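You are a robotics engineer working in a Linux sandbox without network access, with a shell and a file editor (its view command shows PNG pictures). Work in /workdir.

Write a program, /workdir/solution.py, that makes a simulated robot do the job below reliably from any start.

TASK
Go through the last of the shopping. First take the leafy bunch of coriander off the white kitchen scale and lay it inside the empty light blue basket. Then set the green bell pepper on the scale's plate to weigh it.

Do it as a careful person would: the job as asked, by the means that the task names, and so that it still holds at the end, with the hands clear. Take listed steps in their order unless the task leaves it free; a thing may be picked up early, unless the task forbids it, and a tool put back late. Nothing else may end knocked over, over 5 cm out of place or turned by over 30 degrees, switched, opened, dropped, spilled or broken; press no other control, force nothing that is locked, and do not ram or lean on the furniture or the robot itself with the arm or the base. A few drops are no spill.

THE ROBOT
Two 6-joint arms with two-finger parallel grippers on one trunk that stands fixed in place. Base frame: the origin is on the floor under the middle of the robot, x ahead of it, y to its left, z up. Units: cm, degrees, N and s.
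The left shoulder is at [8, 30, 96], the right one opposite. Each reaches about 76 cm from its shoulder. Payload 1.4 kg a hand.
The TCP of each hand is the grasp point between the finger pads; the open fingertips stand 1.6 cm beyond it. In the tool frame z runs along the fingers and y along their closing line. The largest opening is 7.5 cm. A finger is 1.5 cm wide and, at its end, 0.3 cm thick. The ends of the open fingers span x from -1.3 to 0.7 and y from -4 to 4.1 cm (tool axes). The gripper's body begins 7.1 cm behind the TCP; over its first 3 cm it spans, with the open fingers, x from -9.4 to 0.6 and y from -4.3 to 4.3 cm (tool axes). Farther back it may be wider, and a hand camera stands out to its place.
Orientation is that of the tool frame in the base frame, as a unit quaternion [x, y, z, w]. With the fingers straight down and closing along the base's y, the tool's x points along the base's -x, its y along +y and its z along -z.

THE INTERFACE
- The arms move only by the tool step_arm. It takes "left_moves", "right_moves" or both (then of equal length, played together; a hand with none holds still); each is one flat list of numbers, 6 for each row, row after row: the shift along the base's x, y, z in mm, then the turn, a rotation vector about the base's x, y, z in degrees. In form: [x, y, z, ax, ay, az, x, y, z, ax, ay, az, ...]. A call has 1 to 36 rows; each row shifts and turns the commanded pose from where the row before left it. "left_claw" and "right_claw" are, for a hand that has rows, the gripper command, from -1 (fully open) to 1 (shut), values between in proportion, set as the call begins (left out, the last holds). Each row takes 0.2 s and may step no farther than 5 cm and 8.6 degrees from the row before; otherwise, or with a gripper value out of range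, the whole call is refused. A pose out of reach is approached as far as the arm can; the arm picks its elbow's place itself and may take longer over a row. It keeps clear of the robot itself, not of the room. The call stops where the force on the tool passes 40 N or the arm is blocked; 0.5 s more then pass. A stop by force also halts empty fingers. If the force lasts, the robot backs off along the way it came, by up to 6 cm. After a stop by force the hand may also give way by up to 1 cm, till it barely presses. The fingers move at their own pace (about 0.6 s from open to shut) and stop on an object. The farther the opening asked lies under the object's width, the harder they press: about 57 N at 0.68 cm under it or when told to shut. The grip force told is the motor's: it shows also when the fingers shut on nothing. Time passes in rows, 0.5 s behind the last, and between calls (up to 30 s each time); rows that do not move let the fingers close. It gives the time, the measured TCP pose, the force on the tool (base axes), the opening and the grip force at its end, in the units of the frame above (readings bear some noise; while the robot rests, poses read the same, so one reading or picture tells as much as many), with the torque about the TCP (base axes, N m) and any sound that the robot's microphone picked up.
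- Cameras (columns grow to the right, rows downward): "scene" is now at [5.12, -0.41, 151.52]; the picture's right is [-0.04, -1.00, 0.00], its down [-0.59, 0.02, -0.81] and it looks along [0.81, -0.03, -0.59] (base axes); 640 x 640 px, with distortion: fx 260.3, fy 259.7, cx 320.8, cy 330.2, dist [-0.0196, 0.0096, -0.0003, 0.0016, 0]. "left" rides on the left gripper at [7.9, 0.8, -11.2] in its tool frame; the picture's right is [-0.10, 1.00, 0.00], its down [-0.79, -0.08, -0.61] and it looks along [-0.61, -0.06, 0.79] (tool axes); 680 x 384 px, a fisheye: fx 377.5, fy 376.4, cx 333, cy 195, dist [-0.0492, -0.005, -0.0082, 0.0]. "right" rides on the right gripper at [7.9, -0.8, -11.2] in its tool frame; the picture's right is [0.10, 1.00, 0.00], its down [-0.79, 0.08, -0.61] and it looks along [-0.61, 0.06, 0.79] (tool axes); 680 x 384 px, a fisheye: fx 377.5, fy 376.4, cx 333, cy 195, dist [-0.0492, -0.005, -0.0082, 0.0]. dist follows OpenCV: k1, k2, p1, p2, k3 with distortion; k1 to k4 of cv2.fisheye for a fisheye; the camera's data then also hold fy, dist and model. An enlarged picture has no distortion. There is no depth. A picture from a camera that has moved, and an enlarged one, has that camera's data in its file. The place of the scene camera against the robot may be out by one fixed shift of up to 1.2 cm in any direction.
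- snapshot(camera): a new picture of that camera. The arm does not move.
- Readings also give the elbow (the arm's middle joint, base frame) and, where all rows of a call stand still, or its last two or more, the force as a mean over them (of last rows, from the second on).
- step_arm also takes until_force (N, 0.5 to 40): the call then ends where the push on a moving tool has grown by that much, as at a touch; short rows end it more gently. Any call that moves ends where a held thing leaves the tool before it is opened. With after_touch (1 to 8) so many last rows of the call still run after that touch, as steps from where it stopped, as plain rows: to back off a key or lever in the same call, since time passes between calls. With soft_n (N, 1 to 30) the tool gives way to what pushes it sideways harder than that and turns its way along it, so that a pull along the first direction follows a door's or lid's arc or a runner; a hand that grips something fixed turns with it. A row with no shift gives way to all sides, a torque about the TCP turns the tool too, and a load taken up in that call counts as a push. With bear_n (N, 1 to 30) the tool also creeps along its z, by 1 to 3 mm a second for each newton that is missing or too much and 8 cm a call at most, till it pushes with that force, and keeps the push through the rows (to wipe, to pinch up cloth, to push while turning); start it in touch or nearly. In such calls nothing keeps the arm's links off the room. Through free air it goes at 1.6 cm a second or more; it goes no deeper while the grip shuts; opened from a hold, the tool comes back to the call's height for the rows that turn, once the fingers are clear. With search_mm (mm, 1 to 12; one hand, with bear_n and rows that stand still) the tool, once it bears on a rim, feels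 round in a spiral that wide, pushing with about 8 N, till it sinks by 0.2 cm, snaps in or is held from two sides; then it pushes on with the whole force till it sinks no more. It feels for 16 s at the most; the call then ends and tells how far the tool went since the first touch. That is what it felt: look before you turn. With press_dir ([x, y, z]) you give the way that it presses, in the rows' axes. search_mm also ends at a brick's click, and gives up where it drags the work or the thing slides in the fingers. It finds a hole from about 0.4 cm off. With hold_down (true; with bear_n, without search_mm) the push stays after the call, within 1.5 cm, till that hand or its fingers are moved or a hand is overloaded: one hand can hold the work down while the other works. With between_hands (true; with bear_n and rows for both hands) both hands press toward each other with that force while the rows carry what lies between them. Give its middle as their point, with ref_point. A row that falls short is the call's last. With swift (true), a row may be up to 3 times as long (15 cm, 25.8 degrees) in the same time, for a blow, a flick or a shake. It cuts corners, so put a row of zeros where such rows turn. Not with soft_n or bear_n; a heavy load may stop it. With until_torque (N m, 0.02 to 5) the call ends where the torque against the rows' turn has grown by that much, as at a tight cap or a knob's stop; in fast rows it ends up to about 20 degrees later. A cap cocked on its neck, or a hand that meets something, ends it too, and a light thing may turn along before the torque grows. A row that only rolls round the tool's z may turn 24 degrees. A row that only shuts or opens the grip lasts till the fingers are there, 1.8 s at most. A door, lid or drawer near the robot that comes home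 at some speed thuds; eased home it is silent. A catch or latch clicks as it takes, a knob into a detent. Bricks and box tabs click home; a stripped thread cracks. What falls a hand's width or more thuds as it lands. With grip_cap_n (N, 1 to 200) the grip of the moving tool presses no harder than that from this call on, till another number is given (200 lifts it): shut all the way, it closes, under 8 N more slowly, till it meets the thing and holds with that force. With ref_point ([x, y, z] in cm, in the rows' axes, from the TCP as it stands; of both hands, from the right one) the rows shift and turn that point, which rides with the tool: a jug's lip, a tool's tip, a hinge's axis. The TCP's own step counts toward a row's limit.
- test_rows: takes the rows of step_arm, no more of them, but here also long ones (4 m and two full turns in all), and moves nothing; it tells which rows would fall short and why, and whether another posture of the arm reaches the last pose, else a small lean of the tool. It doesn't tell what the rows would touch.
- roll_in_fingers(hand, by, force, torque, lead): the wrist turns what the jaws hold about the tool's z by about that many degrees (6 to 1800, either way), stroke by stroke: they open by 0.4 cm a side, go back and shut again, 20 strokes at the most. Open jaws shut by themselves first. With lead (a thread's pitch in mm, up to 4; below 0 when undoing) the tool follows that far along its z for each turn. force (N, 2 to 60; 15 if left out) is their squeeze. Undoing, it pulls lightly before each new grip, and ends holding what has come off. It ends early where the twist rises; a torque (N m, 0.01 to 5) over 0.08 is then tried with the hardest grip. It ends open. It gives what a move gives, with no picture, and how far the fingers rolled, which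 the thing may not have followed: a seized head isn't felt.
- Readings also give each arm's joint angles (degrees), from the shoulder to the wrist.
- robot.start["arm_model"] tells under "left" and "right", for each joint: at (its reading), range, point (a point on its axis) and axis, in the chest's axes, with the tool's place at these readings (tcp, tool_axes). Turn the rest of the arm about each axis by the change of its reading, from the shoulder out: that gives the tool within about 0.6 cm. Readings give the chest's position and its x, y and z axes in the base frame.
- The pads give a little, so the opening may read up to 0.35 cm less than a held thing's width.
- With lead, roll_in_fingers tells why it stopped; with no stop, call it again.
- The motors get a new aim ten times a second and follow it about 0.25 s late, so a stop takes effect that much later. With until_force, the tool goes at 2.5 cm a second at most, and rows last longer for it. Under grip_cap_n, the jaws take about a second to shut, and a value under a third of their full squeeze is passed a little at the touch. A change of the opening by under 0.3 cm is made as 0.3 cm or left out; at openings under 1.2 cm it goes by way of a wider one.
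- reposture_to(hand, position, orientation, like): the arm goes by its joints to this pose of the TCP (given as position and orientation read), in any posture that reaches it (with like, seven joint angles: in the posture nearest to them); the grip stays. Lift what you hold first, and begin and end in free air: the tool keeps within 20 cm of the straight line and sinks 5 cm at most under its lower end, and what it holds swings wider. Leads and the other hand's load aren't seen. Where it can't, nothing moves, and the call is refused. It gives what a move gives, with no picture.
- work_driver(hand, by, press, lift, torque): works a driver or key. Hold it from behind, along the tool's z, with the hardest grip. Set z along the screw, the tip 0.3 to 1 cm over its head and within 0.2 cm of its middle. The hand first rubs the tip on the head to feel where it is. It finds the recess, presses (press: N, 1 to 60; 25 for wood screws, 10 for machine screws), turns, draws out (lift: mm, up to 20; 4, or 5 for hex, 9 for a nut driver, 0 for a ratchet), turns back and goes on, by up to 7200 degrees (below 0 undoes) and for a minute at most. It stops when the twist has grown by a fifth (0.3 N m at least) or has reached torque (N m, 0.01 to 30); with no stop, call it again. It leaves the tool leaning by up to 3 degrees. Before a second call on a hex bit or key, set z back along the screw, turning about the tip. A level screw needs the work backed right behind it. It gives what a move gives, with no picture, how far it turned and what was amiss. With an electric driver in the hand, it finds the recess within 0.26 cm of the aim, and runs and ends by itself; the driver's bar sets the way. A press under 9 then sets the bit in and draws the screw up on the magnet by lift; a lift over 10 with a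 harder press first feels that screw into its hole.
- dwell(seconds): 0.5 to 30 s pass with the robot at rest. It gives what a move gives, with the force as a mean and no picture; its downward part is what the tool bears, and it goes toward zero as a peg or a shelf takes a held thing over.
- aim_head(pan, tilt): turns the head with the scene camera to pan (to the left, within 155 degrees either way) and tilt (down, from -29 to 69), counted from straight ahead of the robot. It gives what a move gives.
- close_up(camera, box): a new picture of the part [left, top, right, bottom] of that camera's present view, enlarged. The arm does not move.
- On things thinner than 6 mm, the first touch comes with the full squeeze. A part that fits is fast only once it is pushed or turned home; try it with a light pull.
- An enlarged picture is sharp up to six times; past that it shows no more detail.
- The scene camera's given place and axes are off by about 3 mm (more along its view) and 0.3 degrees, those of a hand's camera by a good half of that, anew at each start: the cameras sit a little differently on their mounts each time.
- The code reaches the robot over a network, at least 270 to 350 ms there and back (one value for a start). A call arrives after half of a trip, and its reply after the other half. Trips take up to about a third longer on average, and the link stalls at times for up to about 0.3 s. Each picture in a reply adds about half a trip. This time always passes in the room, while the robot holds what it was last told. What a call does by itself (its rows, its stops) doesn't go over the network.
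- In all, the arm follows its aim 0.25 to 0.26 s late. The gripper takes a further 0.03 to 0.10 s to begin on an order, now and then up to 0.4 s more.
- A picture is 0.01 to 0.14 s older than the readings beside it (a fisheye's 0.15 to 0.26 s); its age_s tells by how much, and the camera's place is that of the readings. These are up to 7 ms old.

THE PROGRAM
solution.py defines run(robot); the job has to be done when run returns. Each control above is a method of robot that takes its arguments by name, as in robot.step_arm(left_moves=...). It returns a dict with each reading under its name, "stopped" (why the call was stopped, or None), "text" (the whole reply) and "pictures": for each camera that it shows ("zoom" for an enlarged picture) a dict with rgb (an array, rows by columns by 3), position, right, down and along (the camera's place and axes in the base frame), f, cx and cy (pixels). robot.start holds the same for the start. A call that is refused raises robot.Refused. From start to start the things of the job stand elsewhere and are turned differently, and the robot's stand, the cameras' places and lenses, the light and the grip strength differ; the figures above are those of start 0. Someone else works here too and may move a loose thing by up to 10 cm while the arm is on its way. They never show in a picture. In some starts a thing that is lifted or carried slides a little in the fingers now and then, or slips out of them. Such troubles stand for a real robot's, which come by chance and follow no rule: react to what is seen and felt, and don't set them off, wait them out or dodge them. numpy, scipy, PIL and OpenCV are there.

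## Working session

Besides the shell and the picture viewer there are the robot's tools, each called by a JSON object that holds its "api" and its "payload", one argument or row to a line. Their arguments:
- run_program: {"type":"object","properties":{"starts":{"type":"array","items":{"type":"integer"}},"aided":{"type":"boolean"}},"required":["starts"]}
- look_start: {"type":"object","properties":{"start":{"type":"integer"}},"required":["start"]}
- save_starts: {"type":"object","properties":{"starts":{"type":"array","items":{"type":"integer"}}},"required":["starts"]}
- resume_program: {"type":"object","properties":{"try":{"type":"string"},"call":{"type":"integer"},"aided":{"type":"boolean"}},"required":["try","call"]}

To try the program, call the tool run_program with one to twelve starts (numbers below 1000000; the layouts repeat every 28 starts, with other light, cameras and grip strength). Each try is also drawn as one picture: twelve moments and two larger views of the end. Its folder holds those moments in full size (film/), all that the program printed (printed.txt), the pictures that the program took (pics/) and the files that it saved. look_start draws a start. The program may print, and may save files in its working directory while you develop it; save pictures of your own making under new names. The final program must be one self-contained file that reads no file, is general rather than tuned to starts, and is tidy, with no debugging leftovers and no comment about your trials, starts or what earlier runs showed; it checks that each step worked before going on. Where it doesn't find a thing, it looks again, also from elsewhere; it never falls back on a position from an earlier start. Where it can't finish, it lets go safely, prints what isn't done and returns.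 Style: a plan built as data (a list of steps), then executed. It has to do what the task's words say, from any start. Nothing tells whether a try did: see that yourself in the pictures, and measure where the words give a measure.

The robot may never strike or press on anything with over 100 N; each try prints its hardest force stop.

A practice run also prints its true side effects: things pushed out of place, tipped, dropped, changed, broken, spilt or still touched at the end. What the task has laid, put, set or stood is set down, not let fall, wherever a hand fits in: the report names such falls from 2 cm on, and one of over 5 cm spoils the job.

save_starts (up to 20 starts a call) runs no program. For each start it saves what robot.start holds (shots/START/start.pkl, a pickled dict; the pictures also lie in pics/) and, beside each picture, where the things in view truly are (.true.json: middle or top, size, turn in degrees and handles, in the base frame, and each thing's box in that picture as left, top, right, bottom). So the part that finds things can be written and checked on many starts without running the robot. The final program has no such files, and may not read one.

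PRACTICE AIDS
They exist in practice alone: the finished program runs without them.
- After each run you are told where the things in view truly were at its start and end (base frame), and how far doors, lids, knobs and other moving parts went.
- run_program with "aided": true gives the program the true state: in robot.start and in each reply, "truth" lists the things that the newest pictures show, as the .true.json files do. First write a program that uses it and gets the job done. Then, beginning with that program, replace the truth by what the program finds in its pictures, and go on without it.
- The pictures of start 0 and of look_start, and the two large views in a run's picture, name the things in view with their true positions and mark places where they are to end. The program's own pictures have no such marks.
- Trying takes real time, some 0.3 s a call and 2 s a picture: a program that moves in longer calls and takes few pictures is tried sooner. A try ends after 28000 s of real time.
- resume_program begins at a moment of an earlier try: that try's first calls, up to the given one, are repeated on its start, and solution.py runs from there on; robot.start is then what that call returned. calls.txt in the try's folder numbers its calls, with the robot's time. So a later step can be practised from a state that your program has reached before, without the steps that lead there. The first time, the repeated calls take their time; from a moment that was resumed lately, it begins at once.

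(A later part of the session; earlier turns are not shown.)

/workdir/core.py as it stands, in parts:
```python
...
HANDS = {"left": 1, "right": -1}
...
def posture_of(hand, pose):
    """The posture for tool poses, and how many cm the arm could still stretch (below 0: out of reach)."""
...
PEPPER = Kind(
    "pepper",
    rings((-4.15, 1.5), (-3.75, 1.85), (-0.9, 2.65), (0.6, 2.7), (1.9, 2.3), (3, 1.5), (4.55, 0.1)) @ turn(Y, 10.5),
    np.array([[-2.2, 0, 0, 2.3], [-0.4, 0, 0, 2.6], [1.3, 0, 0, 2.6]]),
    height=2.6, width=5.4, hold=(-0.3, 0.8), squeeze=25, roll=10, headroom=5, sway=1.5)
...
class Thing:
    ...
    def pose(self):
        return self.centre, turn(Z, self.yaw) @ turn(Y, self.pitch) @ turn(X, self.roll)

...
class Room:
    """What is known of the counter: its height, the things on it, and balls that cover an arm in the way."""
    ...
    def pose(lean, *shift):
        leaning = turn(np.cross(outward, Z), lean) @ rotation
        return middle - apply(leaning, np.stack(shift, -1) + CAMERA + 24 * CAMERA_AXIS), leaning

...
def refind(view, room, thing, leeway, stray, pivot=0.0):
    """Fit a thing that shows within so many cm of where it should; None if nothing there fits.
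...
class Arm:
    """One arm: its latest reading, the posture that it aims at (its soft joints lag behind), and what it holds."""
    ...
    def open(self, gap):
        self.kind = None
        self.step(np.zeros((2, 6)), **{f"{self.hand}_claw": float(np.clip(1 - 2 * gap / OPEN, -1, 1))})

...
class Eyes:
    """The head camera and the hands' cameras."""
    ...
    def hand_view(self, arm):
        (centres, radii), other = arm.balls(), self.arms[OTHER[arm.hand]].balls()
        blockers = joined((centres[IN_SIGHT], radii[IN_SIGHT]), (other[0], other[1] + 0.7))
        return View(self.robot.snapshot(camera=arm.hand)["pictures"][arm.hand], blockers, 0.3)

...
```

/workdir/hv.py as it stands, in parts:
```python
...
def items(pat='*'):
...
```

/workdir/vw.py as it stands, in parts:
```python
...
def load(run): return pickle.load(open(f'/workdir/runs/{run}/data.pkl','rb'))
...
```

{"api": "run_program", "payload": {
  "starts": [280,283,284,294,295,293],
  "aided": true
}}

```text
start 280: the program ran to its end; ended at 321 s after 137 calls; force stops 0; side effects: none; picture: runs/015_start280/film.png
truly, at the start (base frame, cm): coriander bunch middle [55.0, -1.6, 89.5], turned -90.0 degrees; green pepper middle [62.7, 29.2, 88.6], turned 37.0 degrees; kitchen scale pan top [54.8, -4.1, 87.8], turned -90.0 degrees; kitchen scale tare button middle [44.4, -9.6, 87.9], slid to -0.0 (shut 0.0, open 0.2); right basket handle middle [55.9, -30.2, 98.6], turned to -0.0 degrees (shut 0.0, open 100.0); top left unit drawer middle [58.8, 43.5, 73.5], slid to 0.0 (shut 0.0, open 47.5); blue basket middle [56.1, -40.6, 92.5], turned 91.0 degrees; kitchen scale middle [53.0, -4.1, 86.9], turned -90.0 degrees; left basket handle middle [56.3, -51.0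, 98.6], turned to -0.0 degrees (shut 0.0, open 100.0); second left unit drawer middle [58.8, 43.5, 60.1], slid to 0.0 (shut 0.0, open 47.5); measuring jug middle [53.0, 72.0, 93.2], turned 110.0 degrees; right middle cupboard door middle [38.9, -46.3, 48.5], turned to 0.0 degrees (shut 0.0, open 108.0); green bean middle [72.7, -41.7, 94.5], turned -103.0 degrees
truly, at the end (base frame, cm): coriander bunch middle [55.8, -41.3, 88.1], turned -97.0 degrees; blue basket top [56.1, -40.6, 86.4], turned 91.0 degrees; green pepper middle [56.1, -4.7, 90.4], turned -50.0 degrees; kitchen scale pan top [54.8, -4.1, 87.8], turned -90.0 degrees; left basket handle middle [56.3, -51.0, 98.6], turned to -0.0 degrees (shut 0.0, open 100.0); measuring jug middle [53.0, 72.0, 93.2], turned 110.0 degrees; blue basket middle [56.1, -40.6, 92.5], turned 91.0 degrees; right basket handle middle [55.9, -30.2, 98.6], turned to -0.0 degrees (shut 0.0, open 100.0)
truly, parts that move: kitchen scale tare button slides from 0 (shut) to 2 (open) mm: -0 at the start, -0 to -0 on the way, -0 at the end; right basket handle turns from 0 (shut) to 100 (open) degrees: -0 at the start, -0 to -0 on the way, -0 at the end; top left unit drawer slides from 0 (shut) to 475 (open) mm: 0 at the start, 0 to 0 on the way, 0 at the end; left basket handle turns from 0 (shut) to 100 (open) degrees: -0 at the start, -0 to -0 on the way, -0 at the end; second left unit drawer slides from 0 (shut) to 475 (open) mm: 0 at the start, 0 to 0 on the way, 0 at the end; right middle cupboard door turns from 0 (shut) to 108 (open) degrees: 0 at the start, 0 to 0 on the way, 0 at the end; freezer box lid turns from 0 (shut) to 105 (open) degrees: -0 at the start, -0 to -0 on the way, -0 at the end; ceramic hot plate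 heat dial turns from 210 (shut) to 0 (open) degrees: 210 at the start, 210 to 210 on the way, 210 at the end
Done: raise the hands out of the head camera's way.
Setback: the coriander is not in the right hand.
Done: lay the coriander in the basket.
Setback: the pepper is not where it was.
Done: set the pepper on the scale's plate.

start 283: the program ran to its end; ended at 378 s after 180 calls; force stops 0; side effects: none; picture: runs/015_start283/film.png
truly, at the start (base frame, cm): coriander bunch middle [50.0, -10.4, 89.5], turned -90.0 degrees; green pepper middle [43.6, 12.8, 88.6], turned 135.0 degrees; kitchen scale pan top [49.8, -12.9, 87.8], turned -90.0 degrees; kitchen scale tare button middle [39.4, -18.4, 87.9], slid to -0.0 (shut 0.0, open 0.2); kitchen scale middle [48.0, -12.9, 86.9], turned -90.0 degrees; top left unit drawer middle [53.8, 38.5, 73.5], slid to 0.0 (shut 0.0, open 47.5); left basket handle middle [34.8, -50.2, 98.6], turned to -0.0 degrees (shut 0.0, open 100.0); blue basket middle [45.0, -52.1, 92.5], turned -11.0 degrees; right basket handle middle [55.2, -54.0, 98.6], turned to -0.0 degrees (shut 0.0, open 100.0); second left unit drawer middle [53.8, 38.5, 60.1], slid to 0.0 (shut 0.0, open 47.5); green bean middle [67.7, -46.7, 94.5], turned -103.0 degrees; green bean middle [73.2, -39.7, 93.3], turned -158.0 degrees; green bean middle [72.7, -41.4, 93.4], turned -138.0 degrees; green bean middle [72.3, -42.9, 93.7], turned -132.0 degrees; green bean middle [69.7, -50.2, 93.9], turned -37.0 degrees; green bean middle [73.1, -42.9, 93.9], turned -137.0 degrees
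truly, at the end (base frame, cm): coriander bunch middle [45.9, -51.2, 88.4], turned -177.0 degrees; blue basket top [45.9, -52.2, 86.4], turned -11.0 degrees; green pepper middle [50.0, -13.1, 90.4], turned 99.0 degrees; kitchen scale pan top [49.8, -12.9, 87.8], turned -90.0 degrees; left basket handle middle [35.7, -50.3, 98.6], turned to -0.0 degrees (shut 0.0, open 100.0); blue basket middle [45.9, -52.2, 92.5], turned -11.0 degrees; measuring jug middle [48.0, 67.0, 93.2], turned 110.0 degrees; right basket handle middle [56.1, -54.2, 98.6], turned to -0.0 degrees (shut 0.0, open 100.0)
truly, parts that move: kitchen scale tare button slides from 0 (shut) to 2 (open) mm: -0 at the start, -0 to -0 on the way, -0 at the end; top left unit drawer slides from 0 (shut) to 475 (open) mm: 0 at the start, 0 to 0 on the way, 0 at the end; left basket handle turns from 0 (shut) to 100 (open) degrees: -0 at the start, -0 to -0 on the way, -0 at the end; right basket handle turns from 0 (shut) to 100 (open) degrees: -0 at the start, -0 to -0 on the way, -0 at the end; second left unit drawer slides from 0 (shut) to 475 (open) mm: 0 at the start, 0 to 0 on the way, 0 at the end; left middle cupboard door turns from 0 (shut) to 108 (open) degrees: 0 at the start, 0 to 0 on the way, 0 at the end
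Done: raise the hands out of the head camera's way.
Setback: the coriander is not in the right hand.
Done: lay the coriander in the basket.
Setback: the pepper is not in the right hand.
Done: set the pepper on the scale's plate.

start 284: the program ran to its end; ended at 249 s after 122 calls; force stops 0; side effects: none; picture: runs/015_start284/film.png
truly, at the start (base frame, cm): coriander bunch middle [55.0, -7.1, 89.5], turned -90.0 degrees; green pepper middle [58.4, 16.9, 88.6], turned 33.0 degrees; kitchen scale pan top [54.8, -9.6, 87.8], turned -90.0 degrees; kitchen scale tare button middle [44.4, -15.1, 87.9], slid to -0.0 (shut 0.0, open 0.2); blue basket middle [51.1, -41.8, 92.5], turned 68.0 degrees; top left unit drawer middle [58.8, 33.5, 73.5], slid to 0.0 (shut 0.0, open 47.5); right basket handle middle [55.0, -32.2, 98.6], turned to -0.0 degrees (shut 0.0, open 100.0); left basket handle middle [47.2, -51.4, 98.6], turned to -0.0 degrees (shut 0.0, open 100.0); kitchen scale middle [53.0, -9.6, 86.9], turned -90.0 degrees; measuring jug middle [53.0, 62.0, 93.2], turned 110.0 degrees; second left unit drawer middle [58.8, 33.5, 60.1], slid to 0.0 (shut 0.0, open 47.5); left middle cupboard door middle [38.9, -16.7, 48.5], turned to 0.0 degrees (shut 0.0, open 108.0); freezer box lid middle [76.7, 54.0, 92.7], turned to -0.0 degrees (shut 0.0, open 105.0); freezer box middle [77.0, 54.0, 88.1], turned -87.0 degrees
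truly, at the end (base frame, cm): coriander bunch middle [52.1, -41.6, 88.1], turned -114.0 degrees; green pepper middle [56.8, -8.1, 90.4], turned -20.0 degrees; kitchen scale pan top [54.8, -9.6, 87.8], turned -90.0 degrees; left basket handle middle [47.2, -51.4, 98.6], turned to -0.0 degrees (shut 0.0, open 100.0); blue basket middle [51.1, -41.8, 92.5], turned 68.0 degrees; right basket handle middle [55.0, -32.2, 98.6], turned to -0.0 degrees (shut 0.0, open 100.0)
truly, parts that move: kitchen scale tare button slides from 0 (shut) to 2 (open) mm: -0 at the start, -0 to -0 on the way, -0 at the end; top left unit drawer slides from 0 (shut) to 475 (open) mm: 0 at the start, 0 to 0 on the way, 0 at the end; right basket handle turns from 0 (shut) to 100 (open) degrees: -0 at the start, -0 to -0 on the way, -0 at the end; left basket handle turns from 0 (shut) to 100 (open) degrees: -0 at the start, -0 to -0 on the way, -0 at the end; second left unit drawer slides from 0 (shut) to 475 (open) mm: 0 at the start, 0 to 0 on the way, 0 at the end; left middle cupboard door turns from 0 (shut) to 108 (open) degrees: 0 at the start, 0 to 0 on the way, 0 at the end; freezer box lid turns from 0 (shut) to 105 (open) degrees: -0 at the start, -0 to -0 on the way, -0 at the end; ceramic hot plate heat dial turns from 210 (shut) to 0 (open) degrees: 210 at the start, 210 to 210 on the way, 210 at the end
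Done: raise the hands out of the head camera's way.
Setback: the coriander is not where it was.
Done: lay the coriander in the basket.
Done: set the pepper on the scale's plate.

start 294: the program ran to its end; ended at 395 s after 188 calls; force stops 2, the hardest at 40 N; side effects: none; picture: runs/015_start294/film.png
truly, at the start (base frame, cm): coriander bunch middle [50.0, -6.7, 89.5], turned -90.0 degrees; green pepper middle [63.9, 20.7, 88.6], turned -57.0 degrees; kitchen scale pan top [49.8, -9.2, 87.8], turned -90.0 degrees; kitchen scale tare button middle [39.4, -14.7, 87.9], slid to -0.0 (shut 0.0, open 0.2); right basket handle middle [46.0, -36.0, 98.6], turned to -0.0 degrees (shut 0.0, open 100.0); kitchen scale middle [48.0, -9.2, 86.9], turned -90.0 degrees; top left unit drawer middle [53.8, 43.5, 73.5], slid to 0.0 (shut 0.0, open 47.5); blue basket middle [47.3, -46.3, 92.5], turned 97.0 degrees; second left unit drawer middle [53.8, 43.5, 60.1], slid to 0.0 (shut 0.0, open 47.5); left basket handle middle [48.6, -56.6, 98.6], turned to -0.0 degrees (shut 0.0, open 100.0); green bean middle [67.7, -39.7, 93.5], turned -107.0 degrees; green bean middle [67.7, -41.7, 94.5], turned -103.0 degrees; green bean middle [68.2, -42.7, 93.3], turned -99.0 degrees; measuring jug middle [48.0, 72.0, 93.2], turned 110.0 degrees; left middle cupboard door middle [33.9, -6.7, 48.5], turned to 0.0 degrees (shut 0.0, open 108.0); green bean middle [72.3, -37.9, 93.7], turned -132.0 degrees
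truly, at the end (base frame, cm): coriander bunch middle [49.7, -46.8, 88.1], turned 101.0 degrees; blue basket top [47.3, -46.3, 86.4], turned 97.0 degrees; green pepper middle [49.8, -9.5, 90.4], turned -124.0 degrees; kitchen scale pan top [49.8, -9.2, 87.8], turned -90.0 degrees; left basket handle middle [48.6, -56.6, 98.6], turned to -0.0 degrees (shut 0.0, open 100.0); right basket handle middle [46.0, -36.0, 98.6], turned to -0.0 degrees (shut 0.0, open 100.0); blue basket middle [47.3, -46.3, 92.5], turned 97.0 degrees; measuring jug middle [48.0, 72.0, 93.2], turned 110.0 degrees
truly, parts that move: kitchen scale tare button slides from 0 (shut) to 2 (open) mm: -0 at the start, -0 to -0 on the way, -0 at the end; right basket handle turns from 0 (shut) to 100 (open) degrees: -0 at the start, -0 to -0 on the way, -0 at the end; top left unit drawer slides from 0 (shut) to 475 (open) mm: 0 at the start, 0 to 0 on the way, 0 at the end; second left unit drawer slides from 0 (shut) to 475 (open) mm: 0 at the start, 0 to 0 on the way, 0 at the end; left basket handle turns from 0 (shut) to 100 (open) degrees: -0 at the start, -0 to -0 on the way, -0 at the end; left middle cupboard door turns from 0 (shut) to 108 (open) degrees: 0 at the start, 0 to 0 on the way, 0 at the end; freezer box lid turns from 0 (shut) to 105 (open) degrees: -0 at the start, -0 to -0 on the way, -0 at the end; ceramic hot plate heat dial turns from 210 (shut) to 0 (open) degrees: 210 at the start, 210 to 210 on the way, 210 at the end
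Done: raise the hands out of the head camera's way.
Done: lay the coriander in the basket.
Setback: the left arm stopped (stopped in row 2 (left hand): the force on the tool passed its limit at 40 N (the readings are from after the stop); the commanded pose is now the measured one).
Setback: the pepper has been moved.
Setback: the pepper is not where it was.
Setback: the left arm stopped (stopped in row 2 (left hand): the force on the tool passed its limit at 40 N (the readings are from after the stop); the commanded pose is now the measured one).
Setback: the pepper is not in the left hand.
Done: set the pepper on the scale's plate.

start 295: the program ran to its end; ended at 402 s after 186 calls; force stops 0; side effects: none; picture: runs/015_start295/film.png
truly, at the start (base frame, cm): coriander bunch middle [55.0, -5.9, 89.5], turned -90.0 degrees; green pepper middle [48.1, 17.9, 88.6], turned 35.0 degrees; kitchen scale pan top [54.8, -8.4, 87.8], turned -90.0 degrees; kitchen scale tare button middle [44.4, -13.9, 87.9], slid to -0.0 (shut 0.0, open 0.2); blue basket middle [49.5, -45.0, 92.5], turned 71.0 degrees; top left unit drawer middle [58.8, 33.5, 73.5], slid to 0.0 (shut 0.0, open 47.5); right basket handle middle [52.8, -35.2, 98.6], turned to -0.0 degrees (shut 0.0, open 100.0); left basket handle middle [46.2, -54.8, 98.6], turned to -0.0 degrees (shut 0.0, open 100.0); kitchen scale middle [53.0, -8.4, 86.9], turned -90.0 degrees; second left unit drawer middle [58.8, 33.5, 60.1], slid to 0.0 (shut 0.0, open 47.5); measuring jug middle [53.0, 62.0, 93.2], turned 110.0 degrees; left middle cupboard door middle [38.9, -16.7, 48.5], turned to 0.0 degrees (shut 0.0, open 108.0); freezer box lid middle [76.7, 54.0, 92.7], turned to -0.0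 degrees (shut 0.0, open 105.0); freezer box middle [77.0, 54.0, 88.1], turned -87.0 degrees
truly, at the end (base frame, cm): coriander bunch middle [50.5, -46.6, 88.1], turned -116.0 degrees; green pepper middle [55.1, -8.4, 90.4], turned -28.0 degrees; kitchen scale pan top [54.8, -8.4, 87.8], turned -90.0 degrees; left basket handle middle [46.1, -55.0, 98.6], turned to -0.0 degrees (shut 0.0, open 100.0); blue basket middle [49.5, -45.2, 92.5], turned 71.0 degrees; right basket handle middle [52.8, -35.3, 98.6], turned to -0.0 degrees (shut 0.0, open 100.0)
truly, parts that move: kitchen scale tare button slides from 0 (shut) to 2 (open) mm: -0 at the start, -0 to -0 on the way, -0 at the end; top left unit drawer slides from 0 (shut) to 475 (open) mm: 0 at the start, 0 to 0 on the way, 0 at the end; right basket handle turns from 0 (shut) to 100 (open) degrees: -0 at the start, -0 to -0 on the way, -0 at the end; left basket handle turns from 0 (shut) to 100 (open) degrees: -0 at the start, -0 to -0 on the way, -0 at the end; second left unit drawer slides from 0 (shut) to 475 (open) mm: 0 at the start, 0 to 0 on the way, 0 at the end; left middle cupboard door turns from 0 (shut) to 108 (open) degrees: 0 at the start, 0 to 0 on the way, 0 at the end; freezer box lid turns from 0 (shut) to 105 (open) degrees: -0 at the start, -0 to -0 on the way, -0 at the end
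Done: raise the hands out of the head camera's way.
Setback: the coriander is not in the right hand.
Setback: the coriander is not to be seen.
Done: lay the coriander in the basket.
Done: set the pepper on the scale's plate.

start 293: the program ran to its end; ended at 694 s after 270 calls; force stops 0; side effects: none; picture: runs/015_start293/film.png
truly, at the start (base frame, cm): coriander bunch middle [60.0, 11.7, 89.5], turned -90.0 degrees; blue basket top [64.0, -14.3, 86.4], turned -11.0 degrees; green pepper middle [70.1, 39.7, 88.6], turned 57.0 degrees; kitchen scale pan top [59.8, 9.2, 87.8], turned -90.0 degrees; left basket handle middle [53.8, -12.2, 98.6], turned to -0.0 degrees (shut 0.0, open 100.0); kitchen scale middle [58.0, 9.2, 86.9], turned -90.0 degrees; kitchen scale tare button middle [49.4, 3.7, 87.9], slid to -0.0 (shut 0.0, open 0.2); blue basket middle [64.0, -14.3, 92.5], turned -11.0 degrees; top left unit drawer middle [63.8, 38.5, 73.5], slid to 0.0 (shut 0.0, open 47.5); right basket handle middle [74.2, -16.4, 98.6], turned to -0.0 degrees (shut 0.0, open 100.0); second left unit drawer middle [63.8, 38.5, 60.1], slid to 0.0 (shut 0.0, open 47.5); measuring jug middle [58.0, 67.0, 93.2], turned 110.0 degrees; green bean middle [77.7, -44.7, 93.5], turned -107.0 degrees; green bean middle [77.7, -46.7, 94.5], turned -103.0 degrees; green bean middle [78.2, -47.7, 93.3], turned -99.0 degrees; green bean middle [82.0, -42.4, 91.9], turned -132.0 degrees
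truly, at the end (base frame, cm): coriander bunch middle [65.5, -12.7, 88.2], turned 6.0 degrees; blue basket top [64.0, -14.3, 86.4], turned -12.0 degrees; green pepper middle [70.1, 39.7, 88.6], turned 57.0 degrees; kitchen scale pan top [59.8, 9.2, 87.8], turned -90.0 degrees
truly, parts that move: left basket handle turns from 0 (shut) to 100 (open) degrees: -0 at the start, -0 to -0 on the way, -0 at the end; kitchen scale tare button slides from 0 (shut) to 2 (open) mm: -0 at the start, -0 to -0 on the way, -0 at the end; top left unit drawer slides from 0 (shut) to 475 (open) mm: 0 at the start, 0 to 0 on the way, 0 at the end; right basket handle turns from 0 (shut) to 100 (open) degrees: -0 at the start, -0 to -0 on the way, -0 at the end; second left unit drawer slides from 0 (shut) to 475 (open) mm: 0 at the start, 0 to 0 on the way, 0 at the end; left middle cupboard door turns from 0 (shut) to 108 (open) degrees: 0 at the start, 0 to 0 on the way, 0 at the end; freezer box lid turns from 0 (shut) to 105 (open) degrees: -0 at the start, -0 to -0 on the way, -0 at the end
Done: raise the hands out of the head camera's way.
Setback: the coriander is not in the right hand.
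Setback: the coriander is not to be seen.
Setback: the coriander is not to be seen.
Setback: the coriander is not to be seen.
Setback: the coriander is not to be seen.
Setback: the coriander is not to be seen.
Setback: the coriander is not to be seen.
Setback: the coriander is not to be seen.
Setback: the coriander is not to be seen.
Stopped: no success in 8 attempts. Not done: lay the coriander in the basket; set the pepper on the scale's plate.
```

```bash
cd /workdir && awk '$1>=58 && $1<=150' runs/015_start294/log.txt | grep -v "greens\|MEET None\|SURVEY [sbc]\|way clear\|TEXT\|settled" | awk '{$2="";print}' | cut -c1-125 | sed 's/pepper/P/' | head -70
```

```text
58  SURVEY P [64.87 21.07 88.6 ] -58 p0 ERR [ 0.97 0.37 -0. ] -1.3
58  PRINT Done: lay the coriander in the basket.
66  SURVEY P [64.86 21.06 88.6 ] -59 p0 ERR [ 0.96 0.36 -0. ] -1.5
66  GRIP left 0 [ 4.44 -26.95 16.32 0.18] 3s
67  left 2 {'left_claw': -1.0} -> [ 22.19 53.14 114.16] gap 7.51 F [-0.6 0.5 -0.9]
68  left 20 -> [57.97 26.25 97.31] gap 7.51 F [2.2 0.7 1.3]
70  glance None misfit 0.21
71  peer left P [64.99 20.41 90.06] -58 p-0 ERR [ 1.09 -0.29 1.46] -1.5 misfit 0.11
72  left 7 -> [63.72 19.45 97.51] gap 7.51 F [-0.7 1. -0.2]
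73  MOVED green chilli [ 0.8 -3.2 170. ]
73  peer left P [66.64 19.51 92.16] -58 p-0 ERR [ 2.74 -1.19 3.56] -1.5 misfit 0.35
74  left 6 -> [62.61 19.79 95.17] gap 7.51 F [-12.6 2. -5.2] stopped in row 2 (left hand): the force on the tool passed its l
74  PRINT Setback: the left arm stopped (stopped in row 2 (left hand): the force on the tool passed its limit at 40 N (the re
75  left 8 -> [ 60.81 20.07 101.63] gap 7.51 F [-5.1 1.8 -3. ]
76  left 21 -> [ 22.52 52.99 115.07] gap 7.51 F [2.9 2.3 4.6]
84  SURVEY P [64.85 21.07 88.6 ] -59 p0 ERR [ 0.95 0.37 -0. ] -1.8
84  GRIP left 0 [ 4.45 -27.52 16.15 0.36] 4s
85  left 2 {'left_claw': -1.0} -> [ 22.51 53.04 115.09] gap 7.51 F [-0.1 0.6 2.1]
86  left 20 -> [58.29 27.3 98.82] gap 7.51 F [-7.4 0.6 -2.6]
88  MOVED green chilli [ -0.8 3.2 -170. ]
88  glance P [64.86 20.52 88.6 ] 169 p-0 ERR [ 0.96 -0.18 -0. ] -133.7 misfit 0.27
88  PRINT Setback: the P has been moved.
89  left 9 -> [ 61.17 27.36 106.94] gap 7.51 F [-18.6 -0.1 -15.9]
90  left 21 -> [ 27. 53.04 115.37] gap 7.51 F [1.2 0.4 1.5]
98  SURVEY P [64.87 21.05 88.6 ] -59 p0 ERR [ 0.97 0.35 -0. ] -1.7
98  GRIP left 180 [-14.97 11.75 -16.31 0.1 ] 3s
99  left 2 {'left_claw': -1.0} -> [ 26.89 53.09 115.24] gap 7.51 F [1.8 0.5 2. ]
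100  left 23 -> [ 56.09 42.52 114.86] gap 7.51 F [-5.3 0.1 -5. ]
102  glance P [64.84 21.09 88.6 ] -59 p0 ERR [ 0.94 0.39 -0. ] -1.6 misfit 0.30
103  peer left None misfit 0.30 guess P [64.87 21.05 88.6 ] -59 p0 ERR [ 0.97 0.35 -0. ] -1.7
103  PRINT Setback: the P is not where it was.
104  left 36 -> [ 57.8 43.05 112.31] gap 7.51 F [8.8 1.8 3.1] stopped in row 2 (left hand): the force on the tool passed its 
104  PRINT Setback: the left arm stopped (stopped in row 2 (left hand): the force on the tool passed its limit at 40 N (the r
105  left 8 -> [ 54.36 41.99 117. ] gap 7.51 F [5.8 1.4 3.8]
106  left 14 -> [ 21.57 52.93 114.46] gap 7.51 F [3.4 2.3 5.4]
114  SURVEY P [64.86 21.08 88.6 ] -58 p0 ERR [ 0.96 0.38 -0. ] -1.4
114  GRIP left 180 [-15.44 10.14 -16.28 -0.3 ] 3s
115  left 2 {'left_claw': -1.0} -> [ 21.56 52.95 114.33] gap 7.51 F [1.2 1.6 1.8]
116  left 23 -> [62.23 17.15 97.46] gap 7.51 F [-6.3 0.8 -2.7]
118  MOVED green chilli [ 0.7 -4.4 173. ]
118  glance None misfit 0.06
119  peer left P [65.03 21.32 88.84] -58 p-0 ERR [1.13 0.62 0.24] -1.0 misfit 0.26
120  left 5 -> [62.06 21.71 95.65] gap 7.51 F [-5.5 0.1 -2.9]
121  MOVED green chilli [ 0.1 1.2 -3. ]
121  peer left P [65.18 21.39 89.21] -58 p-0 ERR [1.28 0.69 0.61] -0.9 misfit 0.19
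122  left 5 -> [62.94 21.77 93.55] gap 7.51 F [ 3.9 -0.6 2.2]
123  left 3 -> [64.04 22.02 92.31] gap 7.51 F [ 9.6 -0.3 1.5]
124  left 2 -> [63.43 22.07 91.26] gap 7.51 F [ 9.9 -0.5 2. ]
125  left 3 -> [63.83 21.99 93.1 ] gap 7.51 F [2.3 0.3 0.6]
126  peer left P [64.97 21.29 89.29] -58 p-0 ERR [1.07 0.59 0.69] -0.8 misfit 0.18
127  left 5 -> [63.72 21.71 90.66] gap 7.51 F [-10. 0.8 -1.4]
128  left 3 -> [64.44 21.71 89.96] gap 7.51 F [-14.2 1.2 -1.8]
129  left 6 {'left_claw': 1.0, 'grip_cap_n': 25} -> [64.56 21.73 89.88] gap 5.24 F [-4.4 -0.1 1.1]
130  left 4 {'left_claw': 1.0, 'grip_cap_n': 25} -> [64.56 21.73 89.89] gap 5.24 F [-5.4 0.5 0. ]
131  left 6 -> [63.72 21.61 93.16] gap 5.24 F [-12.2 0.5 -3. ]
132  held left P [64.36 20.94 92.65] -74 p-1 ERR [1.16 0.34 0.85] -11.6 misfit 0.42 along -0.8
132  LAY 0.1 [-0.03 0.03 -0.55 2.42 -0.21]
133  left 17 -> [52.66 -5.63 93.67] gap 5.24 F [ 6.8 -3.1 1.5]
133  FAULT drop at [52.62 -6.47 93.09]
134  left 3 {'left_claw': -1.0} -> [52.67 -5.61 93.6 ] gap 7.51 F [ 1. -0.3 -1.5]
135  left 6 {'left_claw': 1.0} -> [53.01 -6.1 95.84] gap 0.0 F [-4.3 1.5 -0.1]
135  PRINT Setback: the P is not in the left hand.
136  left 9 -> [ 51.05 -5.22 102.61] gap 0.0 F [-6.5 3.5 -4.4]
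137  left 27 -> [ 21.8 52.71 114.65] gap 0.0 F [2. 0.7 3.3]
145  SURVEY P [54.36 -6.54 90.4 ] 255 p-0 ERR [ 0.96 0.06 -0. ] -0.6
145  GRIP right 180 [ -0.08 -17.05 -8.44 0.73] 3s
146  right 2 {'right_claw': -1.0} -> [ 22.23 -53.32 113.8 ] gap 7.51 F [-0.3 0. 0.2]
147  right 23 -> [ 51.78 -15.16 96.99] gap 7.51 F [-11.6 -3.9 -5.4]
149  glance None misfit 0.29
150  peer right P [53.24 -6.21 90.39] 256 p0 ERR [-0.16 0.39 -0.01] -0.4 misfit 0.09
```

```bash
cd /workdir && grep "TEXT" runs/015_start294/log.txt | cut -c1-520; python3 - <<'E'
from vw import *
np.set_printoptions(precision=1,suppress=True,linewidth=200)
for d in load('015_start294'):
    if 70<d['n']<127:
        r=d['read'];p=np.array(r['left_position']),Rotation.from_quat(r['left_orientation']).as_matrix()
        print(d['n'],np.array(r['left_joint angles']),*posture_of('left',p))
E
python3 vw.py 015_start294 71 73 103
```

```text
 74 154.4 TEXT t: 154.4 | left joints allow a turn about the tool's z of: [70.0, -10.0] | stops so far: 1, the hardest at 40 N | stopped in row 2 (left hand): the force on the tool passed its limit at 40 N (the readings are from after the stop); the commanded pose is now the measured one
100 221.5 TEXT t: 221.5 | left hand out of reach, approached as far as the arm can: row 12 (row 12: joint 4 at its end (1 is at the shoulder); short by 2.9 cm and 4.0 degrees) | left joints allow a turn about the tool's z of: [0.0, -50.0] | stops so far: 1, the hardest at 40 N
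104 225.9 TEXT t: 225.9 | left joints allow a turn about the tool's z of: [0.0, -50.0] | stops so far: 2, the hardest at 40 N | stopped in row 2 (left hand): the force on the tool passed its limit at 40 N (the readings are from after the stop); the commanded pose is now the measured oneTraceback (most recent call last):
  File "<stdin>", line 5, in <module>
KeyError: 'left_position'
```

View /workdir/view/a.png

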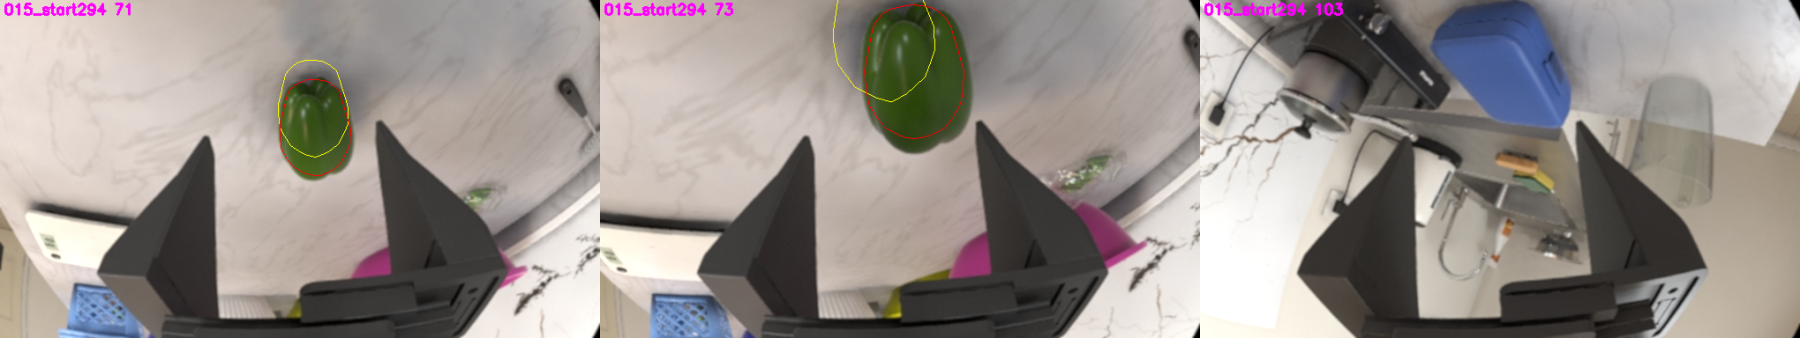

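```bash
cd /workdir && cat > post.py <<'E'
from vw import *
np.set_printoptions(precision=1,suppress=True,linewidth=200)
def tool(pic,hand):
    s=HANDS[hand];A=np.array([[-0.10*s,1,0],[-0.79,-0.08*s,-0.61],[-0.61,-0.06*s,0.79]]);u,_,vt=np.linalg.svd(A);A=u@vt
    R=np.array([pic[k] for k in('right','down','along')]).T@A
    return np.array(pic['position'])-R@[7.9,0.8*s,-11.2],R
if __name__=='__main__':
    for d in load(sys.argv[1]):
        if d['pic'].get('model')=='fisheye' and int(sys.argv[3])<=d['n']<=int(sys.argv[4]):
            p=tool(d['pic'],sys.argv[2]);print(d['n'],p[0],*posture_of(sys.argv[2],p),d['pic'].get('age_s'))
E
python3 post.py 015_start294 left 70 127; sed -n '70,76p' runs/015_start294/calls.txt | cut -c1-200; python3 - <<'E'
import json,glob
for f in sorted(glob.glob('/workdir/runs/015_start294/pics/*left.json'))[:5]:
    d=json.load(open(f));print(f[-14:],{k:v for k,v in d.items() if k not in('right','down','along','dist')})
E
```

```text
71 [57.8 26.3 97.4] [ -4.5  46.2  42.2  69.5 -10.4  50.5] 1.5789047155689246 0.201
73 [63.2 19.5 96.9] [-11.   55.   30.4  61.6  -8.5  44.9] 0.5453317268773716 0.207
103 [ 56.9  42.7 113.2] [ 12.   38.3  25.9  73.9  19.2 -60.8] 0.28917666876964176 0.216
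119 [62.1 17.2 97.5] [  -8.    48.1   44.    64.6   -3.1 -113. ] 1.7815326957611575 0.214
121 [61.9 21.8 95.7] [  -2.5   51.6   40.3   69.2   -5.5 -107.4] 1.3771396473588382 0.215
126 [63.7 22.1 93.1] [  -2.1   56.    38.5   65.8   -5.8 -107.1] 1.198950664361142 0.192
70 147.7 s close_up
71 149.0 s snapshot
72 151.9 s step_arm
73 152.3 s snapshot
74 154.4 s step_arm
75 156.9 s step_arm
76 163.9 s step_arm
/000_left.json {'position': [31.69, 30.75, 99.7], 'f': 377.5, 'cx': 333.0, 'cy': 195.0, 'fy': 376.4, 'model': 'fisheye', 'age_s': 0.199}
/088_left.json {'position': [50.72, 35.36, 104.8], 'f': 377.5, 'cx': 333.0, 'cy': 195.0, 'fy': 376.4, 'model': 'fisheye', 'age_s': 0.201}
/090_left.json {'position': [55.11, 28.96, 102.75], 'f': 377.5, 'cx': 333.0, 'cy': 195.0, 'fy': 376.4, 'model': 'fisheye', 'age_s': 0.207}
/126_left.json {'position': [50.16, 31.21, 116.47], 'f': 377.5, 'cx': 333.0, 'cy': 195.0, 'fy': 376.4, 'model': 'fisheye', 'age_s': 0.216}
/144_left.json {'position': [58.75, 10.6, 109.13], 'f': 377.5, 'cx': 333.0, 'cy': 195.0, 'fy': 376.4, 'model': 'fisheye', 'age_s': 0.214}
```

```bash
cd /workdir && cp solution.py wrapper.py && cat > solution.py <<'E'
import numpy as np
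def run(robot):
    def p(r): print(r['t'],r['left_position'],r['left_joint angles'][1:5:2],r['left_wrist_force'])
    p(robot.start)
    for i in range(8): p(robot.dwell(seconds=0.5))
    for dz in (-10,-10,10,10):
        p(robot.step_arm(left_moves=[0,0,dz/2,0,0,0]*2))
        for i in range(2): p(robot.dwell(seconds=0.5))
E
```

```text
(no output)
```

{"api": "resume_program", "payload": {
  "try": "015_start294",
  "call": 72,
  "aided": true
}}

```text
start 294: the program ran to its end; ended at 178 s after 20 calls; force stops 0; side effects: none; picture: runs/016_start294/film.png
truly, at the start (base frame, cm): coriander bunch middle [50.0, -6.7, 89.5], turned -90.0 degrees; green pepper middle [63.9, 20.7, 88.6], turned -57.0 degrees; kitchen scale pan top [49.8, -9.2, 87.8], turned -90.0 degrees; kitchen scale tare button middle [39.4, -14.7, 87.9], slid to -0.0 (shut 0.0, open 0.2); right basket handle middle [46.0, -36.0, 98.6], turned to -0.0 degrees (shut 0.0, open 100.0); kitchen scale middle [48.0, -9.2, 86.9], turned -90.0 degrees; top left unit drawer middle [53.8, 43.5, 73.5], slid to 0.0 (shut 0.0, open 47.5); blue basket middle [47.3, -46.3, 92.5], turned 97.0 degrees; second left unit drawer middle [53.8, 43.5, 60.1], slid to 0.0 (shut 0.0, open 47.5); left basket handle middle [48.6, -56.6, 98.6], turned to -0.0 degrees (shut 0.0, open 100.0); green bean middle [67.7, -39.7, 93.5], turned -107.0 degrees; green bean middle [67.7, -41.7, 94.5], turned -103.0 degrees; green bean middle [68.2, -42.7, 93.3], turned -99.0 degrees; measuring jug middle [48.0, 72.0, 93.2], turned 110.0 degrees; left middle cupboard door middle [33.9, -6.7, 48.5], turned to 0.0 degrees (shut 0.0, open 108.0); green bean middle [72.3, -37.9, 93.7], turned -132.0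 degrees
truly, at the end (base frame, cm): coriander bunch middle [49.7, -46.8, 88.1], turned 101.0 degrees; blue basket top [47.3, -46.3, 86.4], turned 97.0 degrees; green pepper middle [63.9, 20.7, 88.6], turned -57.0 degrees; kitchen scale pan top [49.8, -9.2, 87.8], turned -90.0 degrees; left basket handle middle [48.6, -56.6, 98.6], turned to -0.0 degrees (shut 0.0, open 100.0); top left unit drawer middle [53.8, 43.5, 73.5], slid to 0.0 (shut 0.0, open 47.5); right basket handle middle [46.0, -36.0, 98.6], turned to -0.0 degrees (shut 0.0, open 100.0); blue basket middle [47.3, -46.3, 92.5], turned 97.0 degrees; kitchen scale middle [48.0, -9.2, 86.9], turned -90.0 degrees; clear bag middle [93.9, 11.9, 87.0]; ceramic hot plate heat dial middle [88.8, 52.0, 89.7], turned to 210.0 degrees (shut 210.0, open 0.0); kitchen scale tare button middle [39.4, -14.7, 87.9], slid to -0.0 (shut 0.0, open 0.2); second left unit drawer middle [53.8, 43.5, 60.1], slid to 0.0 (shut 0.0, open 47.5); freezer box lid middle [71.7, 64.0, 92.7], turned to -0.0 degrees (shut 0.0, open 105.0)
truly, parts that move: kitchen scale tare button slides from 0 (shut) to 2 (open) mm: -0 at the start, -0 to -0 on the way, -0 at the end; right basket handle turns from 0 (shut) to 100 (open) degrees: -0 at the start, -0 to -0 on the way, -0 at the end; top left unit drawer slides from 0 (shut) to 475 (open) mm: 0 at the start, 0 to 0 on the way, 0 at the end; second left unit drawer slides from 0 (shut) to 475 (open) mm: 0 at the start, 0 to 0 on the way, 0 at the end; left basket handle turns from 0 (shut) to 100 (open) degrees: -0 at the start, -0 to -0 on the way, -0 at the end; left middle cupboard door turns from 0 (shut) to 108 (open) degrees: 0 at the start, 0 to 0 on the way, 0 at the end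; freezer box lid turns from 0 (shut) to 105 (open) degrees: -0 at the start, -0 to -0 on the way, -0 at the end; ceramic hot plate heat dial turns from 210 (shut) to 0 (open) degrees: 210 at the start, 210 to 210 on the way, 210 at the end
151.9 [63.76, 19.43, 97.52] [56.2, 27.4] [-0.6, 0.6, 0.7]
153.3 [63.48, 19.5, 97.14] [56.3, 27.8] [-12.1, 2.1, -3.5]
154.6 [63.49, 19.49, 97.14] [56.3, 27.7] [-11.1, 1.6, -3.5]
155.9 [63.49, 19.49, 97.14] [56.3, 27.7] [-10.6, 2.2, -3.4]
157.3 [63.49, 19.48, 97.14] [56.3, 27.7] [-10.7, 3.4, -2.5]
158.6 [63.5, 19.48, 97.14] [56.3, 27.7] [-10.0, 2.4, -2.5]
159.9 [63.5, 19.48, 97.13] [56.4, 27.6] [-10.4, 2.2, -1.7]
161.2 [63.5, 19.47, 97.13] [56.4, 27.6] [-10.2, 2.0, -3.0]
162.6 [63.5, 19.47, 97.13] [56.4, 27.6] [-9.3, 2.0, -3.2]
163.9 [63.33, 19.49, 94.48] [56.6, 32.4] [14.0, -2.4, 3.4]
165.3 [63.34, 19.52, 94.53] [56.5, 32.7] [8.4, -0.9, 3.0]
166.6 [63.34, 19.52, 94.52] [56.5, 32.7] [8.6, -2.0, 2.3]
167.8 [63.38, 19.48, 93.38] [55.5, 37.0] [11.4, -2.3, 2.6]
169.2 [63.37, 19.48, 93.35] [55.6, 37.1] [9.5, -0.9, 1.4]
170.5 [63.37, 19.47, 93.35] [55.5, 37.1] [8.9, -0.8, 2.6]
171.7 [63.49, 19.43, 95.62] [54.9, 33.7] [-12.9, 2.3, -4.3]
173.1 [63.61, 19.36, 95.89] [55.2, 32.7] [-8.5, 1.6, -2.1]
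174.4 [63.61, 19.36, 95.89] [55.2, 32.7] [-9.4, 1.4, -1.9]
175.6 [63.58, 19.45, 97.04] [56.3, 28.1] [-12.1, 1.8, -2.9]
177.0 [63.52, 19.45, 97.06] [56.4, 27.7] [-10.2, 1.1, -2.6]
178.3 [63.52, 19.45, 97.06] [56.4, 27.7] [-10.1, 2.7, -2.9]
```

```bash
cd /workdir && cat > solution.py <<'E'
import sys; sys.path.insert(0,'/workdir')
from core import *
np.set_printoptions(precision=2,suppress=True,linewidth=200)
def run(robot):
    arms={h:Arm(robot,h) for h in HANDS};eyes=Eyes(robot,arms);a=arms['left']
    T=Thing(PEPPER,np.array([63.9,20.7,88.6]),-57.)
    def look(tag):
        a.reading=robot.dwell(seconds=0.5)
        s=refind(eyes.hand_view(a),Room(),replace(T,centre=T.centre+[1.5,-0.5,2]),(4,4,4,2,2),6)
        print(tag,a.pose[0],np.array(a.reading['left_joint angles'])[[1,3,4]],'err',s and s.centre-T.centre)
    look('start')
    for d in ([0,0,-1],[0,0,-1],[0,0,1],[0,0,1],[-1,0,0],[-1,0,0],[-2,0,0],[1,0,0],[0,0,1],[0,0,-1]):
        robot.step_arm(left_moves=[d[0]*5,d[1]*5,d[2]*5,0,0,0]*2);look(d)
E
```

```text
(no output)
```

{"api": "resume_program", "payload": {
  "try": "015_start294",
  "call": 72,
  "aided": true
}}

```text
start 294: the program crashed; ended at 152 s after 0 calls; force stops 0; side effects: none; picture: runs/017_start294/film.png
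truly, at the start (base frame, cm): coriander bunch middle [50.0, -6.7, 89.5], turned -90.0 degrees; green pepper middle [63.9, 20.7, 88.6], turned -57.0 degrees; kitchen scale pan top [49.8, -9.2, 87.8], turned -90.0 degrees; kitchen scale tare button middle [39.4, -14.7, 87.9], slid to -0.0 (shut 0.0, open 0.2); right basket handle middle [46.0, -36.0, 98.6], turned to -0.0 degrees (shut 0.0, open 100.0); kitchen scale middle [48.0, -9.2, 86.9], turned -90.0 degrees; top left unit drawer middle [53.8, 43.5, 73.5], slid to 0.0 (shut 0.0, open 47.5); blue basket middle [47.3, -46.3, 92.5], turned 97.0 degrees; second left unit drawer middle [53.8, 43.5, 60.1], slid to 0.0 (shut 0.0, open 47.5); left basket handle middle [48.6, -56.6, 98.6], turned to -0.0 degrees (shut 0.0, open 100.0); green bean middle [67.7, -39.7, 93.5], turned -107.0 degrees; green bean middle [67.7, -41.7, 94.5], turned -103.0 degrees; green bean middle [68.2, -42.7, 93.3], turned -99.0 degrees; measuring jug middle [48.0, 72.0, 93.2], turned 110.0 degrees; left middle cupboard door middle [33.9, -6.7, 48.5], turned to 0.0 degrees (shut 0.0, open 108.0); green bean middle [72.3, -37.9, 93.7], turned -132.0 degrees
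truly, at the end (base frame, cm): coriander bunch middle [49.7, -46.8, 88.1], turned 101.0 degrees; blue basket top [47.3, -46.3, 86.4], turned 97.0 degrees; green pepper middle [63.9, 20.7, 88.6], turned -57.0 degrees; kitchen scale pan top [49.8, -9.2, 87.8], turned -90.0 degrees; left basket handle middle [48.6, -56.6, 98.6], turned to -0.0 degrees (shut 0.0, open 100.0); top left unit drawer middle [53.8, 43.5, 73.5], slid to 0.0 (shut 0.0, open 47.5); kitchen scale middle [48.0, -9.2, 86.9], turned -90.0 degrees; right basket handle middle [46.0, -36.0, 98.6], turned to -0.0 degrees (shut 0.0, open 100.0); blue basket middle [47.3, -46.3, 92.5], turned 97.0 degrees; clear bag middle [93.9, 11.9, 87.0]; green chilli middle [97.8, 15.9, 87.1], turned 1.0 degrees; green chilli middle [97.8, 16.7, 86.4], turned -162.0 degrees; green chilli middle [97.8, 14.6, 87.1], turned -8.0 degrees; second left unit drawer middle [53.8, 43.5, 60.1], slid to 0.0 (shut 0.0, open 47.5); kitchen scale tare button middle [39.4, -14.7, 87.9], slid to -0.0 (shut 0.0, open 0.2); ceramic hot plate heat dial middle [88.8, 52.0, 89.7], turned to 210.0 degrees (shut 210.0, open 0.0)
truly, parts that move: kitchen scale tare button slides from 0 (shut) to 2 (open) mm: -0 at the start, -0 to -0 on the way, -0 at the end; right basket handle turns from 0 (shut) to 100 (open) degrees: -0 at the start, -0 to -0 on the way, -0 at the end; top left unit drawer slides from 0 (shut) to 475 (open) mm: 0 at the start, 0 to 0 on the way, 0 at the end; second left unit drawer slides from 0 (shut) to 475 (open) mm: 0 at the start, 0 to 0 on the way, 0 at the end; left basket handle turns from 0 (shut) to 100 (open) degrees: -0 at the start, -0 to -0 on the way, -0 at the end; left middle cupboard door turns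 from 0 (shut) to 108 (open) degrees: 0 at the start, 0 to 0 on the way, 0 at the end; freezer box lid turns from 0 (shut) to 105 (open) degrees: -0 at the start, -0 to -0 on the way, -0 at the end; ceramic hot plate heat dial turns from 210 (shut) to 0 (open) degrees: 210 at the start, 210 to 210 on the way, 210 at the end
Traceback (most recent call last):
  File "solution.py", line 5, in run
    arms={h:Arm(robot,h) for h in HANDS};eyes=Eyes(robot,arms);a=arms['left']
                                              ~~~~^^^^^^^^^^^^
  File "/workdir/core.py", line 972, in __init__
    self.lens = robot.start["pictures"]["scene"]
                ~~~~~~~~~~~~~~~~~~~~~~~^^^^^^^^^
KeyError: 'scene'
```

```bash
cd /workdir && sed -i "s/^    arms={h:Arm/    robot.start['pictures']['scene']=None\n    arms={h:Arm/" solution.py && echo ok
```

```text
ok
```

{"api": "resume_program", "payload": {
  "try": "015_start294",
  "call": 72
}}

```text
start 294: the program ran to its end; ended at 187 s after 32 calls; force stops 0; side effects: none; picture: runs/018_start294/film.png
truly, at the start (base frame, cm): coriander bunch middle [50.0, -6.7, 89.5], turned -90.0 degrees; green pepper middle [63.9, 20.7, 88.6], turned -57.0 degrees; kitchen scale pan top [49.8, -9.2, 87.8], turned -90.0 degrees; kitchen scale tare button middle [39.4, -14.7, 87.9], slid to -0.0 (shut 0.0, open 0.2); right basket handle middle [46.0, -36.0, 98.6], turned to -0.0 degrees (shut 0.0, open 100.0); kitchen scale middle [48.0, -9.2, 86.9], turned -90.0 degrees; top left unit drawer middle [53.8, 43.5, 73.5], slid to 0.0 (shut 0.0, open 47.5); blue basket middle [47.3, -46.3, 92.5], turned 97.0 degrees; second left unit drawer middle [53.8, 43.5, 60.1], slid to 0.0 (shut 0.0, open 47.5); left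 basket handle middle [48.6, -56.6, 98.6], turned to -0.0 degrees (shut 0.0, open 100.0); green bean middle [67.7, -39.7, 93.5], turned -107.0 degrees; green bean middle [67.7, -41.7, 94.5], turned -103.0 degrees; green bean middle [68.2, -42.7, 93.3], turned -99.0 degrees; measuring jug middle [48.0, 72.0, 93.2], turned 110.0 degrees; left middle cupboard door middle [33.9, -6.7, 48.5], turned to 0.0 degrees (shut 0.0, open 108.0); green bean middle [72.3, -37.9, 93.7], turned -132.0 degrees
truly, at the end (base frame, cm): coriander bunch middle [49.7, -46.8, 88.1], turned 101.0 degrees; blue basket top [47.3, -46.3, 86.4], turned 97.0 degrees; green pepper middle [63.9, 20.7, 88.6], turned -57.0 degrees; kitchen scale pan top [49.8, -9.2, 87.8], turned -90.0 degrees; left basket handle middle [48.6, -56.6, 98.6], turned to -0.0 degrees (shut 0.0, open 100.0); kitchen scale middle [48.0, -9.2, 86.9], turned -90.0 degrees; top left unit drawer middle [53.8, 43.5, 73.5], slid to 0.0 (shut 0.0, open 47.5); right basket handle middle [46.0, -36.0, 98.6], turned to -0.0 degrees (shut 0.0, open 100.0); blue basket middle [47.3, -46.3, 92.5], turned 97.0 degrees; clear bag middle [93.9, 11.9, 87.0]; green chilli middle [97.8, 15.9, 87.1], turned 1.0 degrees; green chilli middle [97.8, 16.7, 86.4], turned -162.0 degrees; green chilli middle [97.8, 14.6, 87.1], turned -8.0 degrees; green chilli middle [97.8, 14.1, 86.4], turned -167.0 degrees; green chilli middle [98.6, 13.5, 86.8], turned 8.0 degrees; green chilli middle [98.1, 15.4, 86.4], turned -165.0 degrees
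truly, parts that move: kitchen scale tare button slides from 0 (shut) to 2 (open) mm: -0 at the start, -0 to -0 on the way, -0 at the end; right basket handle turns from 0 (shut) to 100 (open) degrees: -0 at the start, -0 to -0 on the way, -0 at the end; top left unit drawer slides from 0 (shut) to 475 (open) mm: 0 at the start, 0 to 0 on the way, 0 at the end; second left unit drawer slides from 0 (shut) to 475 (open) mm: 0 at the start, 0 to 0 on the way, 0 at the end; left basket handle turns from 0 (shut) to 100 (open) degrees: -0 at the start, -0 to -0 on the way, -0 at the end; left middle cupboard door turns from 0 (shut) to 108 (open) degrees: 0 at the start, 0 to 0 on the way, 0 at the end; freezer box lid turns from 0 (shut) to 105 (open) degrees: -0 at the start, -0 to -0 on the way, -0 at the end
start [63.48 19.5  97.14] [56.3 27.8 62.7] err [ 1.23 -0.41  2.36]
[0, 0, -1] [63.24 19.53 93.93] [56.9 33.  59.7] err [ 0.54 -0.26  2.11]
[0, 0, -1] [63.44 19.49 93.35] [55.5 37.2 56.3] err [ 0.28 -0.23  1.95]
[0, 0, 1] [63.54 19.44 95.93] [54.7 33.6 58.7] err [ 0.59 -0.31  2.01]
[0, 0, 1] [63.54 19.46 97.14] [56.5 27.4 62.8] err [ 1.28 -0.35  2.38]
[-1, 0, 0] [62.35 19.49 94.58] [53.7 37.2 59.1] err [ 0.31 -0.27  2.09]
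[-1, 0, 0] [61.48 19.53 95.55] [48.2 45.6 54.9] err [ 0.07 -0.17  2.03]
[-2, 0, 0] [59.46 19.51 95.65] [41.2 57.5 49.9] err [-0.03 -0.2   2.02]
[1, 0, 0] [60.44 19.36 96.67] [42.8 53.1 51.2] err [ 0.03 -0.12  1.91]
[0, 0, 1] [60.45 19.39 97.75] [43.4 49.7 54.1] err [ 0.21 -0.17  1.87]
[0, 0, -1] [60.37 19.4  96.43] [43.7 51.8 52.6] err [ 0.04 -0.07  1.97]
```

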